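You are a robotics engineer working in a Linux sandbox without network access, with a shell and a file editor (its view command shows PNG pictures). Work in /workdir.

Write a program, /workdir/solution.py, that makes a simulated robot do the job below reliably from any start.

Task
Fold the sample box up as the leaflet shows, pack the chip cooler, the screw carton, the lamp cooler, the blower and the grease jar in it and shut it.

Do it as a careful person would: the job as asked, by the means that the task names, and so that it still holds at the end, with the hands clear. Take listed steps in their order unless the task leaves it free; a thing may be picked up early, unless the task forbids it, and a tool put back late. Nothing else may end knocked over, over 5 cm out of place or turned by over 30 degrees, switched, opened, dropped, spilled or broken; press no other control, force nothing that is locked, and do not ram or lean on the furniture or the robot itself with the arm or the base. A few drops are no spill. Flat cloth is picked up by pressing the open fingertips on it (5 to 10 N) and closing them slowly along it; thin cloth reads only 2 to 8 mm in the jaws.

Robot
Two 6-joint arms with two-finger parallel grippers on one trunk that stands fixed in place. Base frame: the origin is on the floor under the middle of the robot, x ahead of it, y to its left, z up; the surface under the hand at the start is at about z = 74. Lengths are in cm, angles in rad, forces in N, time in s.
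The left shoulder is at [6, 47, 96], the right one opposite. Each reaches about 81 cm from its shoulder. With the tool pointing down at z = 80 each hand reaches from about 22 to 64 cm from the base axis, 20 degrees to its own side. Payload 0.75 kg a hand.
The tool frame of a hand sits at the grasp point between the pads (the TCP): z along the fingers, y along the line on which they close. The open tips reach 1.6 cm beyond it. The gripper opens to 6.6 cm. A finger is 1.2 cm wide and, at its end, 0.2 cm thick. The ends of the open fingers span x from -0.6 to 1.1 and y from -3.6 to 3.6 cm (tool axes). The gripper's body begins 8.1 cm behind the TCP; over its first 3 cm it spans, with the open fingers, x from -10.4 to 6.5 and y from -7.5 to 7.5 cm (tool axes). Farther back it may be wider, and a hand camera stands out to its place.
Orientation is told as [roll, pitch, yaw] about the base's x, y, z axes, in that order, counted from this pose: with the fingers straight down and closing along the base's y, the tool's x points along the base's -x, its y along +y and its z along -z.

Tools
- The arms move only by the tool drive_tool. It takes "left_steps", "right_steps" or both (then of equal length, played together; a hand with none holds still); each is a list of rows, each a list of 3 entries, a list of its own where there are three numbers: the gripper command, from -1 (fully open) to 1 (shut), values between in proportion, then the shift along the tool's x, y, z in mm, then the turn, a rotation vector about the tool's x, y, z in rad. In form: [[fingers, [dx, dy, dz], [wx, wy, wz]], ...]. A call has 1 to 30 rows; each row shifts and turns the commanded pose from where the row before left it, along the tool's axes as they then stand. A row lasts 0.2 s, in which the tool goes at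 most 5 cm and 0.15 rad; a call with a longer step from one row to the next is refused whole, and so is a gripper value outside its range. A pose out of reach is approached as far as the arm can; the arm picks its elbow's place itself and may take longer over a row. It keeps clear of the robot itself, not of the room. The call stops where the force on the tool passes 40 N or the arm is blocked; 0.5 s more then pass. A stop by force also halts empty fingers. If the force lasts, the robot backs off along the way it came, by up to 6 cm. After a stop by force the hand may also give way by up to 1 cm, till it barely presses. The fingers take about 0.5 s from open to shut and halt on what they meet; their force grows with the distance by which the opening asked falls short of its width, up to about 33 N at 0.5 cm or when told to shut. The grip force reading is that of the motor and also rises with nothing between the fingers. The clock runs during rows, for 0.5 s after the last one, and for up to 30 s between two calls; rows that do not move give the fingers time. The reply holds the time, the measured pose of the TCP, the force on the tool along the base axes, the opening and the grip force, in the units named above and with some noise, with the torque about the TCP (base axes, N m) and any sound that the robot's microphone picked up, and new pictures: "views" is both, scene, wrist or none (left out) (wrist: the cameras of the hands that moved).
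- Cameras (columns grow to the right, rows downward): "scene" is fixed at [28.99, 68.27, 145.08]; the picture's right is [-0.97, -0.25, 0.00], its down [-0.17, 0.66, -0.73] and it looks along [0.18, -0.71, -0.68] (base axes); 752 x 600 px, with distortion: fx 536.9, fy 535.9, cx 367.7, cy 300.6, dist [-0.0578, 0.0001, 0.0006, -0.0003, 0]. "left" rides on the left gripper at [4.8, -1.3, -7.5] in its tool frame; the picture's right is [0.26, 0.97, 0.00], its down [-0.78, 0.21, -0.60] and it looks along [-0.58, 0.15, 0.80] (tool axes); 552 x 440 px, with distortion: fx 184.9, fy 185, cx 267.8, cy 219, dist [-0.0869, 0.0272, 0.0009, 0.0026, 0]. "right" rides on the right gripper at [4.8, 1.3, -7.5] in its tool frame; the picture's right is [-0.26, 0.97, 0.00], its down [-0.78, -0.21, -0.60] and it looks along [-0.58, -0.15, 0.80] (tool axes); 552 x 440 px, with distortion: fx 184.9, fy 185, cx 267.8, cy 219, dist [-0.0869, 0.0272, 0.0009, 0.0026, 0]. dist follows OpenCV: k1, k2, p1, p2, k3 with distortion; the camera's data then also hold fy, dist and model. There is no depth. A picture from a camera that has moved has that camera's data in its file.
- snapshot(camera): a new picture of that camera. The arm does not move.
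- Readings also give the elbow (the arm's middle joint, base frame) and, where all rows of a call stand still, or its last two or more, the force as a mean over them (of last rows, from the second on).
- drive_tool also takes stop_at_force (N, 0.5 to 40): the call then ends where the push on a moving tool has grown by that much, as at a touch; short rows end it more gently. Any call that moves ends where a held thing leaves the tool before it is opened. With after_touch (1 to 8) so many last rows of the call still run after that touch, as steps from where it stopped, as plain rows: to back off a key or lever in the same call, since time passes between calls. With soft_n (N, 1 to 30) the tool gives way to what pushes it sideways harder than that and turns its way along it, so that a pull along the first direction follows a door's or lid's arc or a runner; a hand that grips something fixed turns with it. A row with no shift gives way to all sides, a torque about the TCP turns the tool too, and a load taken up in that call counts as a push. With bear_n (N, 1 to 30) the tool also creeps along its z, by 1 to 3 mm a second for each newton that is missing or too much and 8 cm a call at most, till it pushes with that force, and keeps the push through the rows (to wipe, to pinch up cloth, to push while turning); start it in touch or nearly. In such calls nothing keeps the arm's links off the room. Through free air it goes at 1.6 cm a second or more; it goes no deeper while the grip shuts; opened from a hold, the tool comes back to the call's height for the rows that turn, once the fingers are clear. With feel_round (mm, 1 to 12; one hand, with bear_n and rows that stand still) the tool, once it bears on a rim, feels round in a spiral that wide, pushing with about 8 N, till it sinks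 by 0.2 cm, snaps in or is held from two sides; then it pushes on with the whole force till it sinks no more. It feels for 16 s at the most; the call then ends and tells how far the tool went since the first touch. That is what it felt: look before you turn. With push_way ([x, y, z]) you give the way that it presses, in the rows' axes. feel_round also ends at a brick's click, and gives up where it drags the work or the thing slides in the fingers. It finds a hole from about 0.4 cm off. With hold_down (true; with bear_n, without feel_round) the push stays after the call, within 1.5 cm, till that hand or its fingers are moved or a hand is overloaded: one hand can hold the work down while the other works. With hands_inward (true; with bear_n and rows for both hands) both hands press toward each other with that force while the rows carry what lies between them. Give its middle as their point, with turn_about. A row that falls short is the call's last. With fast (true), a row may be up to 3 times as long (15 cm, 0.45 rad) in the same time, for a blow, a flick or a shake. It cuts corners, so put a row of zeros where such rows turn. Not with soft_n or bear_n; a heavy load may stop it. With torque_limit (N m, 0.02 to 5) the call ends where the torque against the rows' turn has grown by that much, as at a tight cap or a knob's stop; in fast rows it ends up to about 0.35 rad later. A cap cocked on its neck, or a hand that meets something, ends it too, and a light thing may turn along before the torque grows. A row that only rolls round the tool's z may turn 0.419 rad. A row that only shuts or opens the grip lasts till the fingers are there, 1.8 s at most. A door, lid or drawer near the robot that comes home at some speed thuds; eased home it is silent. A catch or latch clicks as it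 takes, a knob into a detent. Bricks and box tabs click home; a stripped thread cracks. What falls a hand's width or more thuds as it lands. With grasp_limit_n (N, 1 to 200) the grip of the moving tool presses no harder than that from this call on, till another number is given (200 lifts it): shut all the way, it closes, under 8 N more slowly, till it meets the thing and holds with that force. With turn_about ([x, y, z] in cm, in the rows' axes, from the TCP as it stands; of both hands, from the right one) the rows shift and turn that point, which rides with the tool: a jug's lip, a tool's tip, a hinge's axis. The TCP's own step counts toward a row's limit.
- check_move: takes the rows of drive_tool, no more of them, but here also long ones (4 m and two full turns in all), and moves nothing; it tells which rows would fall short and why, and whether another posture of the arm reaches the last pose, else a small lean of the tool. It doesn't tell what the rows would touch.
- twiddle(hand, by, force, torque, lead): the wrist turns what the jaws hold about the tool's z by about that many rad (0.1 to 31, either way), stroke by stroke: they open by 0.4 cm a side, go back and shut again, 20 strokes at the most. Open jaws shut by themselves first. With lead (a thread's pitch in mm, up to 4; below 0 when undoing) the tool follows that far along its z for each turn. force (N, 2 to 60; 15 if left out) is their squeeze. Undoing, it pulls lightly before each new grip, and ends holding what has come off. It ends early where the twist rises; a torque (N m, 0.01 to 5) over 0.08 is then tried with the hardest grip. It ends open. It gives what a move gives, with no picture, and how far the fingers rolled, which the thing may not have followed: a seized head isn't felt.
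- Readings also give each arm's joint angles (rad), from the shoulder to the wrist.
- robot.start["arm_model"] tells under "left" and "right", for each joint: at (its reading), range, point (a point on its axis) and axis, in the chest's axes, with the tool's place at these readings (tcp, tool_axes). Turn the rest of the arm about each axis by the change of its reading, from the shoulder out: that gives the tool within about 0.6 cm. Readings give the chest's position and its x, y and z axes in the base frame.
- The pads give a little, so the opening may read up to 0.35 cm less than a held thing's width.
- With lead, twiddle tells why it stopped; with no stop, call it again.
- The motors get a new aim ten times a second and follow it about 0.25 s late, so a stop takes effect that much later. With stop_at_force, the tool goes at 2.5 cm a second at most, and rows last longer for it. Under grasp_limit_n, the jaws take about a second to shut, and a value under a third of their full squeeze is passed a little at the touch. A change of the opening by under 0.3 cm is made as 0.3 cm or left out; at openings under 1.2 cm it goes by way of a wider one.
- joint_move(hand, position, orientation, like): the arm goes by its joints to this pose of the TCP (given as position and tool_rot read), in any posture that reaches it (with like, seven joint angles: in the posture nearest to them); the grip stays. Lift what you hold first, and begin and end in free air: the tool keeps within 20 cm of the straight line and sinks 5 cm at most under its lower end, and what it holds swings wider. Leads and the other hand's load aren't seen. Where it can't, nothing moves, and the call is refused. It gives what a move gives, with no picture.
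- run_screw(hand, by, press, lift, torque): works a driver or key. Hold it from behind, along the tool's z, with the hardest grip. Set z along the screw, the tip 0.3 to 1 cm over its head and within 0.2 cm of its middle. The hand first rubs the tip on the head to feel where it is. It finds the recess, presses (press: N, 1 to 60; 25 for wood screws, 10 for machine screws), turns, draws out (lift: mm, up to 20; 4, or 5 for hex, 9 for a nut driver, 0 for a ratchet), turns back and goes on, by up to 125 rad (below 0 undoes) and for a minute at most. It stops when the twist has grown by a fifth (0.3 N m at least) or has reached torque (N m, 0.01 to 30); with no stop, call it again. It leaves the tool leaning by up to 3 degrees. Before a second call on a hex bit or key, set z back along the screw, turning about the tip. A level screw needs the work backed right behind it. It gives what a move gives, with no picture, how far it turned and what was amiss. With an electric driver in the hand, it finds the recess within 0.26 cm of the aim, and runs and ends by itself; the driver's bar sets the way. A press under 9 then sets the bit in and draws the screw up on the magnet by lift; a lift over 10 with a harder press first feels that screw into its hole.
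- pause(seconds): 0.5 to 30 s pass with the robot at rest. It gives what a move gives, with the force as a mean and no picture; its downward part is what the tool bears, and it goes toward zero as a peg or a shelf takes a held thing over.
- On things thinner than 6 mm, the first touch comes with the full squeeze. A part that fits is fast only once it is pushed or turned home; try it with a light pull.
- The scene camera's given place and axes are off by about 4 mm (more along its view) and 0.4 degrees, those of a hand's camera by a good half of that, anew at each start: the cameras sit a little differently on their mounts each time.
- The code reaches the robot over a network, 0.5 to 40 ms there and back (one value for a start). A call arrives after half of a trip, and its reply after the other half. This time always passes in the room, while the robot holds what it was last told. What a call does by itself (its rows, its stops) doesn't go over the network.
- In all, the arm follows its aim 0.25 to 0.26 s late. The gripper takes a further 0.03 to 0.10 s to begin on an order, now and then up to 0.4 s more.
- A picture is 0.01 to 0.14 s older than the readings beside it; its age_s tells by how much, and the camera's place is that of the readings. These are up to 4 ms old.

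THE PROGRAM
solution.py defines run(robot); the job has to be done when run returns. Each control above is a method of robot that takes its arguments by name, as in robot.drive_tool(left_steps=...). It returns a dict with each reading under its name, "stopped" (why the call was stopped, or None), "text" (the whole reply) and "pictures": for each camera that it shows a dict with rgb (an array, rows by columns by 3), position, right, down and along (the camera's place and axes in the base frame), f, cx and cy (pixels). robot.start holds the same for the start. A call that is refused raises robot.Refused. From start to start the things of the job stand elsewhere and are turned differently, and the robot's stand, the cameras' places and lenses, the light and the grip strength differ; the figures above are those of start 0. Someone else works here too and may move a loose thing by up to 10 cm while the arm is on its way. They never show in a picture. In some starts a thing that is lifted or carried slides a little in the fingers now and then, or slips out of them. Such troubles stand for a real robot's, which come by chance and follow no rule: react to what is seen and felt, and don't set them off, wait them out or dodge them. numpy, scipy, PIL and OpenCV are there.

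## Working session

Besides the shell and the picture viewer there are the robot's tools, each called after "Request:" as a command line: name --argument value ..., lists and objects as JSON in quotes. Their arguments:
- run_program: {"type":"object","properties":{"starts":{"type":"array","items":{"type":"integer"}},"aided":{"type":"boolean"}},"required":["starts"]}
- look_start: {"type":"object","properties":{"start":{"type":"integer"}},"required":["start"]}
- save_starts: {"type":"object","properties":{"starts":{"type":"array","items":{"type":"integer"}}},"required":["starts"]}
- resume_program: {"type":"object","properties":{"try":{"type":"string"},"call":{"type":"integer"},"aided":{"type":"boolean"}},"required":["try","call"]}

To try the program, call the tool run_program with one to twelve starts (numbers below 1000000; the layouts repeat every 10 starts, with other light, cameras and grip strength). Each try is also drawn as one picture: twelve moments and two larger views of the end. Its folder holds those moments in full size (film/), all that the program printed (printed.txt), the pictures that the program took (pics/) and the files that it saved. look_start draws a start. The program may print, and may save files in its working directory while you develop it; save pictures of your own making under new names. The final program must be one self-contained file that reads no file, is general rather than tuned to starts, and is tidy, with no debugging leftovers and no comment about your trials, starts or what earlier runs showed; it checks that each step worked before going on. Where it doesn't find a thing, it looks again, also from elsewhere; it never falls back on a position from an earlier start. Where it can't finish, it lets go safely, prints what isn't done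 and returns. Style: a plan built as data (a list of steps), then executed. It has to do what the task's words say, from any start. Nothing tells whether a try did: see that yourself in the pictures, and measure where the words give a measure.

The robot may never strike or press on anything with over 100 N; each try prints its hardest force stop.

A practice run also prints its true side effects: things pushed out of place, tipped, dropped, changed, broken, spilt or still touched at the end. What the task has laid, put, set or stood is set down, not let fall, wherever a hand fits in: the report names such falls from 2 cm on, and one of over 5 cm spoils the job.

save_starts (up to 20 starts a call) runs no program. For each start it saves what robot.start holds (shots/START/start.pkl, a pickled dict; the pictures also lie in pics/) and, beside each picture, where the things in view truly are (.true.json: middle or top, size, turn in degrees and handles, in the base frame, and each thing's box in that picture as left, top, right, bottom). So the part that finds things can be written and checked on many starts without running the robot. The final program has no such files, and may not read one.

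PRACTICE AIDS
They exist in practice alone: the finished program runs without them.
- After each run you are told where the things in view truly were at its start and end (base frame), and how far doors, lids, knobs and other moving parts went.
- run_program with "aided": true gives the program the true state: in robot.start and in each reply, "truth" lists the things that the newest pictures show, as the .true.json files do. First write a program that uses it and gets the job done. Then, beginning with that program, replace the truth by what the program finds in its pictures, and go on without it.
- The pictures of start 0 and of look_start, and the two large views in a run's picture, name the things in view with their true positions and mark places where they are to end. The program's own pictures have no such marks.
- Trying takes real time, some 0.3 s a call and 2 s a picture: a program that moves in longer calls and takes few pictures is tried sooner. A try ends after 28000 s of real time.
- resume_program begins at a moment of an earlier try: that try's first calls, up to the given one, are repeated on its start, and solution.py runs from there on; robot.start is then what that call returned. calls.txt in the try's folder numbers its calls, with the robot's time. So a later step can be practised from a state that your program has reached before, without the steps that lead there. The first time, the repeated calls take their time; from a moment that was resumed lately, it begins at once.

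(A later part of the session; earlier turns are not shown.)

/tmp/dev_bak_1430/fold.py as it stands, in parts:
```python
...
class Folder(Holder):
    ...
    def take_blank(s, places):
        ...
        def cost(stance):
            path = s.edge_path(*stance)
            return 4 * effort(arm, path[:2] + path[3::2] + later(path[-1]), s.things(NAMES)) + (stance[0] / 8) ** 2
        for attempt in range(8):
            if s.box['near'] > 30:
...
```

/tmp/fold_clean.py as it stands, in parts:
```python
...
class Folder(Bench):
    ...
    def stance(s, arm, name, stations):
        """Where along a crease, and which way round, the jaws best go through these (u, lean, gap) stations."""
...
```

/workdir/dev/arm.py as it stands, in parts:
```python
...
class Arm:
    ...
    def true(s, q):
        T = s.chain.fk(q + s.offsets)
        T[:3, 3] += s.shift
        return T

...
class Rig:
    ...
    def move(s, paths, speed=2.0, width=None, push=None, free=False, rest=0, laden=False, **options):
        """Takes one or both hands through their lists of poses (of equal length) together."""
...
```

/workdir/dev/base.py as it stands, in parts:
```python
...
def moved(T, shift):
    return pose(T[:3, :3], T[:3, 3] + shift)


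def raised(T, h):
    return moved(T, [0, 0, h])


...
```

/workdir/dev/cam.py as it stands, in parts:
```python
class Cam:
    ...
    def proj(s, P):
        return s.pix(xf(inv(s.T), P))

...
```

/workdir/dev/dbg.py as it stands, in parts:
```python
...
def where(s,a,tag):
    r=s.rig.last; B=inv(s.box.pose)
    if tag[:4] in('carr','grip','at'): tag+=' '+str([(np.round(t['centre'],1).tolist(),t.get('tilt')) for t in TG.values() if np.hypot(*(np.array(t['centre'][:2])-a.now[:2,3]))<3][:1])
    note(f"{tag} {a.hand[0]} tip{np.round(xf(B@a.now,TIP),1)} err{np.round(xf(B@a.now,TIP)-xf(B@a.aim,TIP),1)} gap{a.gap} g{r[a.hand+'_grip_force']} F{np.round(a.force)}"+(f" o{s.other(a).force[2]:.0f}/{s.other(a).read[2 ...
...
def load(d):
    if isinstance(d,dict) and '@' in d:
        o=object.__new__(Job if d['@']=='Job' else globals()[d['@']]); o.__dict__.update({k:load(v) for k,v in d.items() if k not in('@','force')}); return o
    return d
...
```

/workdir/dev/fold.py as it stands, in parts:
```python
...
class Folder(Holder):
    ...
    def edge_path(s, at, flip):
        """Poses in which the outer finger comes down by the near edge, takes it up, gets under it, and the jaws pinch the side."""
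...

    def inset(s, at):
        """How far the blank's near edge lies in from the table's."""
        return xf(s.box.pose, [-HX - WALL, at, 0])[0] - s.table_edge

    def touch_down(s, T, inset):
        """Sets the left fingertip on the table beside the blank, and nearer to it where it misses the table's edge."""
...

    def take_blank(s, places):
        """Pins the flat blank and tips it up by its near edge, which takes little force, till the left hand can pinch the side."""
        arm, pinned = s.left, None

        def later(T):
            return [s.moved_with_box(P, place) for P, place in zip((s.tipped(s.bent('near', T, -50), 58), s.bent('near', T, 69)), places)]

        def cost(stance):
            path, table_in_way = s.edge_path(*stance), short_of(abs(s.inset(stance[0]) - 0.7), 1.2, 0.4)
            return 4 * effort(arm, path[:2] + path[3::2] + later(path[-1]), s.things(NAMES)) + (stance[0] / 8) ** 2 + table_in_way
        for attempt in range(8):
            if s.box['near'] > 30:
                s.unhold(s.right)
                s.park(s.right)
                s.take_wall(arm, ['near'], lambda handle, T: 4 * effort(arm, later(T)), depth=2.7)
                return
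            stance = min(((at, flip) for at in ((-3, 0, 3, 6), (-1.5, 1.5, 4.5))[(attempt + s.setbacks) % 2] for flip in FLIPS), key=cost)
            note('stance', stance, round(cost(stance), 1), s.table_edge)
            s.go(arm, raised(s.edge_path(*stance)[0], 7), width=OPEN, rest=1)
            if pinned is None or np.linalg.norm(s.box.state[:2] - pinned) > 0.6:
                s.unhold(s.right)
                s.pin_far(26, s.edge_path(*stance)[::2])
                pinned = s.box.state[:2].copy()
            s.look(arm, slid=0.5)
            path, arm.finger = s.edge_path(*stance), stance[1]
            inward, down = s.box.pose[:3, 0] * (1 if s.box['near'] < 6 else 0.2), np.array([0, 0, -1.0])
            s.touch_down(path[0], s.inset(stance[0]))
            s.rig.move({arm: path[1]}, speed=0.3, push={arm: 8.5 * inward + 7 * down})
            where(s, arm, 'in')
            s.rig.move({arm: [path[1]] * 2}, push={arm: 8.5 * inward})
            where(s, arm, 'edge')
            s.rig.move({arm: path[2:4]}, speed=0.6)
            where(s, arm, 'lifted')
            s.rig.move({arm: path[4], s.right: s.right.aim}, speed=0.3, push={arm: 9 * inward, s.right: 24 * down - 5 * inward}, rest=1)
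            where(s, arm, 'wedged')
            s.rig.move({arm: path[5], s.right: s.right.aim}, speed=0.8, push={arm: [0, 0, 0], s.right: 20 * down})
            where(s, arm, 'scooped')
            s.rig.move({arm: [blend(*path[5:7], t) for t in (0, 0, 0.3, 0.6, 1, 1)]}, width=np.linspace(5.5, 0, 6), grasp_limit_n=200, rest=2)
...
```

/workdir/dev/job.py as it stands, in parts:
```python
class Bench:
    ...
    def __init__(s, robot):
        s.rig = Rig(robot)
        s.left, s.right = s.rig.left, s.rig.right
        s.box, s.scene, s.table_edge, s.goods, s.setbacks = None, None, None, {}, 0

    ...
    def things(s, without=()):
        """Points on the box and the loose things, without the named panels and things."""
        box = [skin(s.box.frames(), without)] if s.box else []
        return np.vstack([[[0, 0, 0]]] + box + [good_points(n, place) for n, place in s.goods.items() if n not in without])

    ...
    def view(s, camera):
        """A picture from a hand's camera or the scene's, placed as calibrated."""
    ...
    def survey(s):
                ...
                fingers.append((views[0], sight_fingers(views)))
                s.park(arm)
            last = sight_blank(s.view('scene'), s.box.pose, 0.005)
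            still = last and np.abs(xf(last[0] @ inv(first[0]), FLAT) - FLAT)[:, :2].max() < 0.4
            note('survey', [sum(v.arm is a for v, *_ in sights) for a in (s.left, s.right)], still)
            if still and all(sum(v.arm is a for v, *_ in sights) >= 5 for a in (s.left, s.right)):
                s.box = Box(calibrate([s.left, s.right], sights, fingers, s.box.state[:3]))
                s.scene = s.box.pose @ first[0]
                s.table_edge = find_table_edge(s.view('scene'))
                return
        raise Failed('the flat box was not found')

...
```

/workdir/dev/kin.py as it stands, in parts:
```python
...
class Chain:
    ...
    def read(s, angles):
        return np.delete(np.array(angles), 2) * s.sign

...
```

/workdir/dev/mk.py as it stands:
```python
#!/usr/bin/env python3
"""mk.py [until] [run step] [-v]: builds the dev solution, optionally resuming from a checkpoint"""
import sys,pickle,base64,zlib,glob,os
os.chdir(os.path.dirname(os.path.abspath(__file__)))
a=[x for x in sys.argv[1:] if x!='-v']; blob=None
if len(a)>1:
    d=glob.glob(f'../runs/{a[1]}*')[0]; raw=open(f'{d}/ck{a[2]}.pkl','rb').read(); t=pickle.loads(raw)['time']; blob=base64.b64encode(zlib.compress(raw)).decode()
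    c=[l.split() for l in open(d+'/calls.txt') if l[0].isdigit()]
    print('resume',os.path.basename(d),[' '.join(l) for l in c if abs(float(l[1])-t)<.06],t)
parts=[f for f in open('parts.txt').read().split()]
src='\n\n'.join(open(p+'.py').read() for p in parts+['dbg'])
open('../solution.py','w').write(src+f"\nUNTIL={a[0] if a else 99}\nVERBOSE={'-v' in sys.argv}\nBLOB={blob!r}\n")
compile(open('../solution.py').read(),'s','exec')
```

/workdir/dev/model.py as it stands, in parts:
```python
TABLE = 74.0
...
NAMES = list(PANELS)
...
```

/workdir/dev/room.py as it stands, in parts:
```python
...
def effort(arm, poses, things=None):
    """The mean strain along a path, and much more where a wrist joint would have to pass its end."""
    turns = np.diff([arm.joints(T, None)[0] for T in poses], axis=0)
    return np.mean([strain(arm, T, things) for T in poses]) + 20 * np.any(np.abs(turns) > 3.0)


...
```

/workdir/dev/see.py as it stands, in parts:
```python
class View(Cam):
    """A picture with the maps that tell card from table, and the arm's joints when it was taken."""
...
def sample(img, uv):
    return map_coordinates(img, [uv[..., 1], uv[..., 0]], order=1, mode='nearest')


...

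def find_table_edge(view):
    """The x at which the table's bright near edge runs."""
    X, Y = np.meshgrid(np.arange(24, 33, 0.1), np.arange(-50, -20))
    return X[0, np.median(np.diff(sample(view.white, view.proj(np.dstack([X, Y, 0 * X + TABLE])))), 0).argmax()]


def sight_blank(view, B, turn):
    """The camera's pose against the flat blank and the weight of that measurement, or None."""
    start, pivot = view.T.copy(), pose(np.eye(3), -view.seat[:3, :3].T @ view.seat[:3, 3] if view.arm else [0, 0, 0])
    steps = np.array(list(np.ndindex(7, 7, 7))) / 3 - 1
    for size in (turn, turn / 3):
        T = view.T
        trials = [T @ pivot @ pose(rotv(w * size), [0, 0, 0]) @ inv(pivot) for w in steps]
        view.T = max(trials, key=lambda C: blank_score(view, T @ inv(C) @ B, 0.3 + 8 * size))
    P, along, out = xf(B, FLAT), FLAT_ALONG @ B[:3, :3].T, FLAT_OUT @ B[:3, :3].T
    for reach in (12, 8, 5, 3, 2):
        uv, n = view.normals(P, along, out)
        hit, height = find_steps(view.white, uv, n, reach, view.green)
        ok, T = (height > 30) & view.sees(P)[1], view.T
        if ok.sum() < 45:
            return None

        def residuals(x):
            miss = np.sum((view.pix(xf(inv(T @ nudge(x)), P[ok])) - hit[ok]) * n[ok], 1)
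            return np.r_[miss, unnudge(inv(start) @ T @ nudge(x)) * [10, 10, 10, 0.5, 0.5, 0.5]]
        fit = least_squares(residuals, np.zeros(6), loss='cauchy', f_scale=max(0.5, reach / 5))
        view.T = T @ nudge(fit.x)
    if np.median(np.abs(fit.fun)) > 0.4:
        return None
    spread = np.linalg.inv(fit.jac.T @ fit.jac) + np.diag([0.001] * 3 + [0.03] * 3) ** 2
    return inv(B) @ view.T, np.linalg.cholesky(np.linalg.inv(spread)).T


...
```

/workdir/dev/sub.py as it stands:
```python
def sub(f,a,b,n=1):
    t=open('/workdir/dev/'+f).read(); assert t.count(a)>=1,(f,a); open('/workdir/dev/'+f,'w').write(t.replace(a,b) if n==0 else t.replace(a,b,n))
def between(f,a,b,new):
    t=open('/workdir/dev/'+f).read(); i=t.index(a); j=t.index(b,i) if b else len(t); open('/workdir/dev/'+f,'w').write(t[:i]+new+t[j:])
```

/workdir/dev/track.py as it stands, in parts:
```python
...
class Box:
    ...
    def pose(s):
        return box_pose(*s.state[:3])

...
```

```bash
cd /workdir/dev; ./sm 113; ./nn 113_start15 2 3; for s in 5 35; do ./nn 113_start$s 2 3 | grep -E "stance|down| in | edge|lifted|pinch"; done
```

```text
start15 2:190!!!!#### |  in 0 FAILED 2 a hand was stopped on its way
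start34  | K90 L92 nW97 fW93 T88 in 5 
start35 2:81 16:35 | K90 L93 nW96 fW92 T87 in 5 
start5 2:79 16:37 | K90 L92 nW96 fW94 T88 in 5 
107 == 2 crease_far (41, 9, -22)
107 stance (3, -1) 2.0 31.1000000000001
112 press right 4.2 tilt 37 gap 1.5
117 look0 444 0.87 | d[0.4 0.5 0.9] 
121 held r tip[11.6 -6.8 0.4] err[0. 0.2 -0.] gap0.0 g24.6 F[17. 13. 16.] [44.3 5.5 -1.] 
121 look1 337 0.99 | d[0.3 0.5 0.8] 
123 down -1.7 l tip[-13. 3.3 -0.1] err[-0.2 0.3 -0.4] gap6.59 g0.1 F[1. -2. 4.] o16/75.53 [44.3 5.5 -1.] 
124 in l tip[-12.9 3.4 -0.2] err[-0.9 0.4 -0.5] gap6.59 g0.1 F[-24. 16. 6.] o14/75.52 [44.3 5.5 -1.] 
125 edge l tip[-12.9 3.4 -0.2] err[-0.9 0.4 -0.5] gap6.59 g0.3 F[-22. 15. 8.] o15/75.52 [44.3 5.5 -1.] 
125 STOP drive_tool row 7 (left hand): the force on the tool passed its limit a [-0. -0. 1.] [10. 7. 1.]
129 SETBACK a hand was stopped on its way
157 look2 575 0.98 | d[0.4 0.5 0.9] 
157 look3 573 0.98 | d[0.4 0.5 0.9] 
157 look4 570 0.98 | d[0.4 0.5 0.9] 
157 look5 568 0.98 | d[0.4 0.5 0.9] 
157 stance (1.5, -1) 2.1 31.1000000000001
163 press right 4.2 tilt 37 gap 1.5
168 look6 481 0.89 n1 | d[0.4 0.5 0.8] 
172 held r tip[11.5 -6.8 0.4] err[-0. 0.2 -0.] gap0.0 g25.6 F[-8. -6. 21.] [44.3 5.5 -1.] 
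172 look7 333 1.00 | d[0.3 0.5 0.7] 
174 down -1.7 l tip[-13.2 2.1 -0.3] err[-0.4 0.6 -0.6] gap6.59 g0.1 F[-2. 3. 5.] o21/75.52 [44.3 5.5 -1.] 
176 in l tip[-12.8 2.1 -0.2] err[-0.8 0.6 -0.6] gap6.59 g0.2 F[-23. 18. 6.] o20/75.51 [44.3 5.5 -1.] 
177 edge l tip[-12.8 2.1 -0.2] err[-0.8 0.6 -0.6] gap6.59 g0.5 F[-26. 23. 5.] o20/75.50 [44.3 5.5 -1.] 
177 STOP drive_tool row 7 (left hand): the force on the tool passed its limit a [-1. 0. 0.] [10. 7. 2.]
180 SETBACK a hand was stopped on its way
208 look8 574 0.97 n-1 | d[0.3 0.5 0.8] 
208 look9 573 0.97 | d[0.4 0.5 0.8] 
208 look10 562 0.97 | d[0.3 0.5 0.8] 
208 look11 577 0.97 | d[0.3 0.5 0.8] 
208 stance (3, -1) 2.0 31.1000000000001
214 press right 4.1 tilt 37 gap 1.5
219 look12 452 0.87 | d[0.4 0.5 0.7] 
223 held r tip[11.6 -6.9 0.4] err[0.1 0.1 0.] gap0.0 g25.8 F[17. 14. 16.] [44.3 5.4 -1.] 
223 look13 354 0.99 n-1 | d[0.3 0.6 0.7] 
226 down -1.7 l tip[-13.2 3.5 -0.3] err[-0.4 0.5 -0.6] gap6.59 g0.1 F[-2. 3. 6.] o15/75.56 [44.3 5.4 -1.] 
227 in l tip[-12.9 3.4 -0.2] err[-0.9 0.4 -0.6] gap6.59 g0.0 F[-25. 17. 6.] o15/75.51 [44.3 5.4 -1.] 
228 edge l tip[-12.9 3.4 -0.2] err[-0.9 0.4 -0.6] gap6.59 g0.1 F[-23. 12. 9.] o15/75.51 [44.3 5.4 -1.] 
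228 STOP drive_tool row 7 (left hand): the force on the tool passed its limit a [-1. 2. 1.] [10. 7. 0.]
232 SETBACK a hand was stopped on its way
259 look14 573 0.98 | d[0.4 0.5 0.7] 
259 look15 579 0.98 | d[0.4 0.5 0.7] 
259 look16 582 0.98 | d[0.4 0.5 0.7] 
259 look17 585 0.98 | d[0.4 0.5 0.6] 
259 stance (1.5, -1) 2.1 31.1000000000001
265 press right 4.0 tilt 37 gap 1.5
270 look18 462 0.87 n2 | d[0.4 0.5 0.6] 
275 held r tip[11.6 -7. 0.4] err[0.1 -0. 0.] gap0.0 g24.7 F[11. 8. 15.] [44.2 5.4 -1.] 
275 look19 340 1.00 n-1 | d[0.4 0.5 0.6] 
277 down -1.8 l tip[-13. 2. -0.2] err[-0.2 0.5 -0.5] gap6.59 g0.1 F[1. -2. 4.] o17/75.53 [44.2 5.4 -1.] 
278 in l tip[-12.8 2. -0.2] err[-0.8 0.5 -0.6] gap6.59 g0.0 F[-24. 17. 8.] o15/75.52 [44.2 5.4 -1.] 
279 edge l tip[-12.8 2. -0.2] err[-0.8 0.5 -0.6] gap6.59 g0.1 F[-26. 22. 6.] o17/75.51 [44.2 5.4 -1.] 
279 STOP drive_tool row 7 (left hand): the force on the tool passed its limit a [0. -4. -1.] [9. 7. 1.]
283 SETBACK a hand was stopped on its way
297 END | ch[-2.9 -30.8 1.1] sc[5.8 -39.1 1.] la[5.7 -25.2 1.1] bl[16.2 -24.6 0.9] gr[4.7 -32.2 1.3]
103 stance (3, -1) 7.9 28.600000000000065
119 down 0.9 l tip[-13.1 3.3 0.2] err[-0.3 0.3 -0.2] gap6.59 g0.0 F[2. -2. 12.] o15/75.54 [44.3 5.5 -1.] 
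120 in l tip[-11.9 3.4 0.2] err[0.1 0.4 -0.1] gap6.59 g0.4 F[-16. 12. 7.] o15/75.54 [44.3 5.5 -1.] 
121 edge l tip[-11.9 3.4 0.2] err[0.1 0.4 -0.1] gap6.59 g0.1 F[-18. 16. 5.] o15/75.53 [44.3 5.5 -1.] 
124 lifted l tip[-11.7 3.4 5.2] err[-0.1 0.4 -0.4] gap6.59 g0.3 F[-3. -7. -6.] o15/75.53 n3 f9 F1 K3 [44.5 5.5 -1.] 
130 pinch l tip[-10.4 3.1 10.3] err[-0.2 0.1 -0.1] gap0.0 g19.2 F[4. -7. -7.] o19/75.56 n10 [44.4 5.4 -1.] 
133 stance (4.5, -1) 7.8 28.600000000000065
137 down 1.0 l tip[-12.9 5. 0.2] err[-0.1 0.5 -0.2] gap6.59 g0.2 F[-1. 1. 11.] o18/75.55 n10 [44.4 5.4 -1.] 
138 in l tip[-12.4 4.7 0.2] err[-0.5 0.2 -0.2] gap6.59 g0.1 F[-10. 10. 8.] o18/75.54 n10 [44.4 5.4 -1.] 
139 edge l tip[-11.8 4.7 0.2] err[0. 0.2 -0.1] gap6.59 g0.0 F[-8. 9. 4.] o20/75.54 n10 [44.4 5.4 -1.] 
142 lifted l tip[-11.4 4.7 5.9] err[-0.1 0.2 -0.] gap6.59 g0.1 F[6. -11. -8.] o19/75.55 n15 f10 F2 K3 [44.5 5.4 -1.] 
147 pinch l tip[-9.8 4.6 10.4] err[0.4 0.1 0.] gap0.22 g24.9 F[13. -18. -5.] o19/75.58 n20 f26 F4 K6 [45.4 5.4 0.] 
103 stance (3, -1) 9.4 28.600000000000065
119 down 0.8 l tip[-13.1 3.3 -0.1] err[-0.3 0.3 -0.5] gap6.59 g0.0 F[0. -3. 5.] o17/75.53 [44.3 5.5 -1.] 
121 down 0.8 l tip[-12.2 2.9 0.3] err[0.3 -0.1 -0.1] gap6.59 g0.0 F[1. -2. 9.] o16/75.52 [44.3 5.5 -1.] 
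122 in l tip[-11.8 3.3 0.3] err[0.2 0.3 -0.1] gap6.59 g0.1 F[-13. 10. 4.] o16/75.52 [44.4 5.6 -1.] 
123 edge l tip[-11.8 3.3 0.3] err[0.2 0.3 -0.1] gap6.59 g0.5 F[-13. 10. 4.] o17/75.52 [44.4 5.6 -1.] 
125 lifted l tip[-11.5 3.3 5.6] err[0.1 0.3 -0.1] gap6.59 g0.0 F[-2. -7. -7.] o16/75.52 n3 f10 F2 K3 [44.6 5.6 -1.] 
131 pinch l tip[-10.2 3.1 10.4] err[-0. 0.1 0.] gap0.0 g15.6 F[5. -10. -7.] o16/75.54 n10 [44.4 5.5 -1.] 
134 stance (4.5, -1) 7.7 28.600000000000065
139 down 1.0 l tip[-12.9 4.9 0.2] err[-0.1 0.4 -0.1] gap6.55 g0.1 F[-2. 6. 9.] o17/75.54 n10 [44.4 5.5 -1.] 
140 in l tip[-12.5 4.7 0.2] err[-0.7 0.2 -0.1] gap6.59 g0.3 F[-12. 12. 10.] o16/75.53 n10 [44.4 5.5 -1.] 
141 edge l tip[-11.8 4.7 0.4] err[0. 0.2 0.] gap6.59 g0.5 F[-8. 10. 4.] o17/75.53 n10 [44.4 5.5 -1.] 
144 lifted l tip[-11.2 4.7 5.9] err[0. 0.2 -0.] gap6.59 g0.8 F[7. -11. -8.] o17/75.54 n15 f10 F2 K3 [44.6 5.5 -1.] 
149 pinch l tip[-9.6 4.7 10.6] err[0.6 0.2 0.2] gap0.22 g20.9 F[13. -15. -4.] o20/75.57 n20 f26 F4 K6 [45.5 5.5 -1.] 
```

```bash
cd /workdir/dev; ./nn 113_start34 2 3 | grep -E "stance|down| in | edge|lifted|pinch"; cd ../runs; for d in 109* 110*; do echo $d $(sed -n '/== 2 /,/== 3 /p' $d/notes.txt | grep -E "^[0-9]+ (edge|down|in) " | head -3 | sed -E 's/  */ /g; s/tip\[[^]]*\]//; s/gap[^F]*//; s/ o[0-9].*\[/ [/' ); done; cd ../dev; python3 - <<'E'
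import pickle,numpy as np,cv2
src=''.join(open(p+'.py').read()+'\n' for p in 'base kin cam model arm see'.split()); exec(src)
for k in (5,15):
    st=pickle.load(open(f'../shots/{k}/start.pkl','rb')); v=View(st['pictures']['scene'])
    X, Y = np.meshgrid(np.arange(24, 33, 0.3), np.arange(-50, -20))
    print(k,np.round(np.median(sample(v.white, v.proj(np.dstack([X, Y, 0 * X + TABLE]))),0)))
E
```

```text
105 stance (6, -1) 2.6 28.20000000000006
121 down -1.0 l tip[-13.2 6.4 -0.1] err[-0.4 0.4 -0.4] gap6.61 g0.1 F[1. -2. 6.] o13/75.51 [41.3 7. -9.] 
122 in l tip[-12. 6.3 0.2] err[0.1 0.3 -0.2] gap6.61 g0.2 F[-14. 13. 6.] o12/75.50 [41.3 7. -9.] 
123 edge l tip[-11.9 6.3 0.2] err[0.1 0.3 -0.2] gap6.61 g0.1 F[-13. 12. 5.] o13/75.50 [41.3 7. -9.] 
126 lifted l tip[-11.5 6.3 5.3] err[0.1 0.3 -0.3] gap6.61 g0.3 F[-1. -4. -8.] o14/75.52 n3 f10 F2 K3 [41.6 7. -10.] 
131 pinch l tip[-9.9 5.9 10.4] err[0.3 -0.1 -0.] gap0.24 g33.2 F[15. -18. -8.] o19/75.53 n18 f25 fF1 F3 K7 [42.5 6.9 -10.] 
109_start10
109_start13
109_start16
109_start19
109_start20
109_start23
109_start26
109_start29
110_start30
110_start31
110_start32
110_start33
110_start34
110_start35
110_start36
110_start37
110_start38
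110_start39
5 [114. 114. 115. 116. 116. 117. 116. 116. 116. 116. 115. 129. 151. 102.
  69.  66.  65.  64.  64.  64.  64.  64.  64.  64.  65.  66.  66.  66.
  66.  67.]
15 [124. 122. 121. 121. 121. 119. 118. 117. 117. 117. 109. 116. 125. 167.
 154.  86.  70.  69.  68.  68.  68.  67.  67.  66.  65.  64.  65.  65.
  65.  65.]
```

```bash
cd /workdir/dev; python3 - <<'E'
from sub import *
between('fold.py', "    def inset(s, at):", "    def take_blank(s, places):", '''    def reach_edge(s, start, edge, inward):
        """Slides the left fingertip over the table to the blank's edge, and returns whether it got there.

        Where it drops off the table and is caught by that instead, it comes down again nearer to the blank.
        """
        arm, across = s.left, s.box.pose[:3, 0]
        for nearer in (0, 0.35, 0.6):
            T = moved(start, nearer * across)
            s.rig.move({arm: raised(T, 1.0)}, free=True)
            s.rig.move({arm: T}, speed=0.4, push={arm: [0, 0, -9]})
            where(s, arm, 'down')
            s.rig.move({arm: edge}, speed=0.3, push={arm: 8.5 * inward + [0, 0, -7]})
            where(s, arm, 'in')
            miss = (arm.aim - arm.now)[:3, 3]
            if miss @ across < 0.35 or miss[2] < 0.35:
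                return True
            s.rig.move({arm: [start, raised(start, 1.0)]}, speed=0.6, push={arm: [0, 0, 0]})
        return False

''')
between('fold.py', "            path, table_in_way =", "        for attempt in range(8):", '''            path = s.edge_path(*stance)
            return 4 * effort(arm, path[:2] + path[3::2] + later(path[-1]), s.things(NAMES)) + (stance[0] / 8) ** 2
''')
sub('fold.py', ", s.table_edge)", ")")
between('fold.py', "            s.touch_down(", "            s.rig.move({arm: [path[1]] * 2}", '''            if not s.reach_edge(*path[:2], inward):
                continue
''')
between('see.py', "def find_table_edge", "def sight_blank", "")
sub('job.py', "                s.table_edge = find_table_edge(s.view('scene'))\n", "")
sub('job.py', "s.box, s.scene, s.table_edge, s.goods, s.setbacks = None, None, None, {}, 0", "s.box, s.scene, s.goods, s.setbacks = None, None, {}, 0")
E
grep -n table_edge *.py | cut -c1-100; python3 - <<'E'
import json,glob,math
for k in range(10):
    t=json.load(open(glob.glob(f'/workdir/shots/{k}/pics/*scene*.true.json')[0])); t=t if isinstance(t,list) else t.get('things',t)
    b=[x for x in t if x['name']=='sample box'][0]; a=math.radians(b['yaw'])
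    print(k,b['centre'],b['yaw'],[round(b['centre'][0]-15.27*math.cos(a)-at*math.sin(a),1) for at in (-3,0,3,6)])
E
./mk.py 3
```

```text
dbg.py:62:    s.goods=getattr(s,'goods',{}); s.table_edge=getattr(s,'table_edge',28.0)
0 [41.3, 3.5, 74.1] 4.0 [26.3, 26.1, 25.9, 25.6]
1 [42.0, 3.9, 74.1] 13.0 [27.8, 27.1, 26.4, 25.8]
2 [45.5, 3.9, 74.1] 0.0 [30.2, 30.2, 30.2, 30.2]
3 [43.2, 5.6, 74.1] 6.0 [28.3, 28.0, 27.7, 27.4]
4 [41.3, 7.0, 74.1] -9.0 [25.7, 26.2, 26.7, 27.2]
5 [44.3, 5.5, 74.1] -1.0 [29.0, 29.0, 29.1, 29.1]
6 [46.0, 6.7, 74.1] -11.0 [30.4, 31.0, 31.6, 32.2]
7 [47.7, 5.3, 74.1] -3.0 [32.3, 32.5, 32.6, 32.8]
8 [43.1, 4.1, 74.1] -23.0 [27.9, 29.0, 30.2, 31.4]
9 [42.6, 2.2, 74.1] -15.0 [27.1, 27.9, 28.6, 29.4]
```

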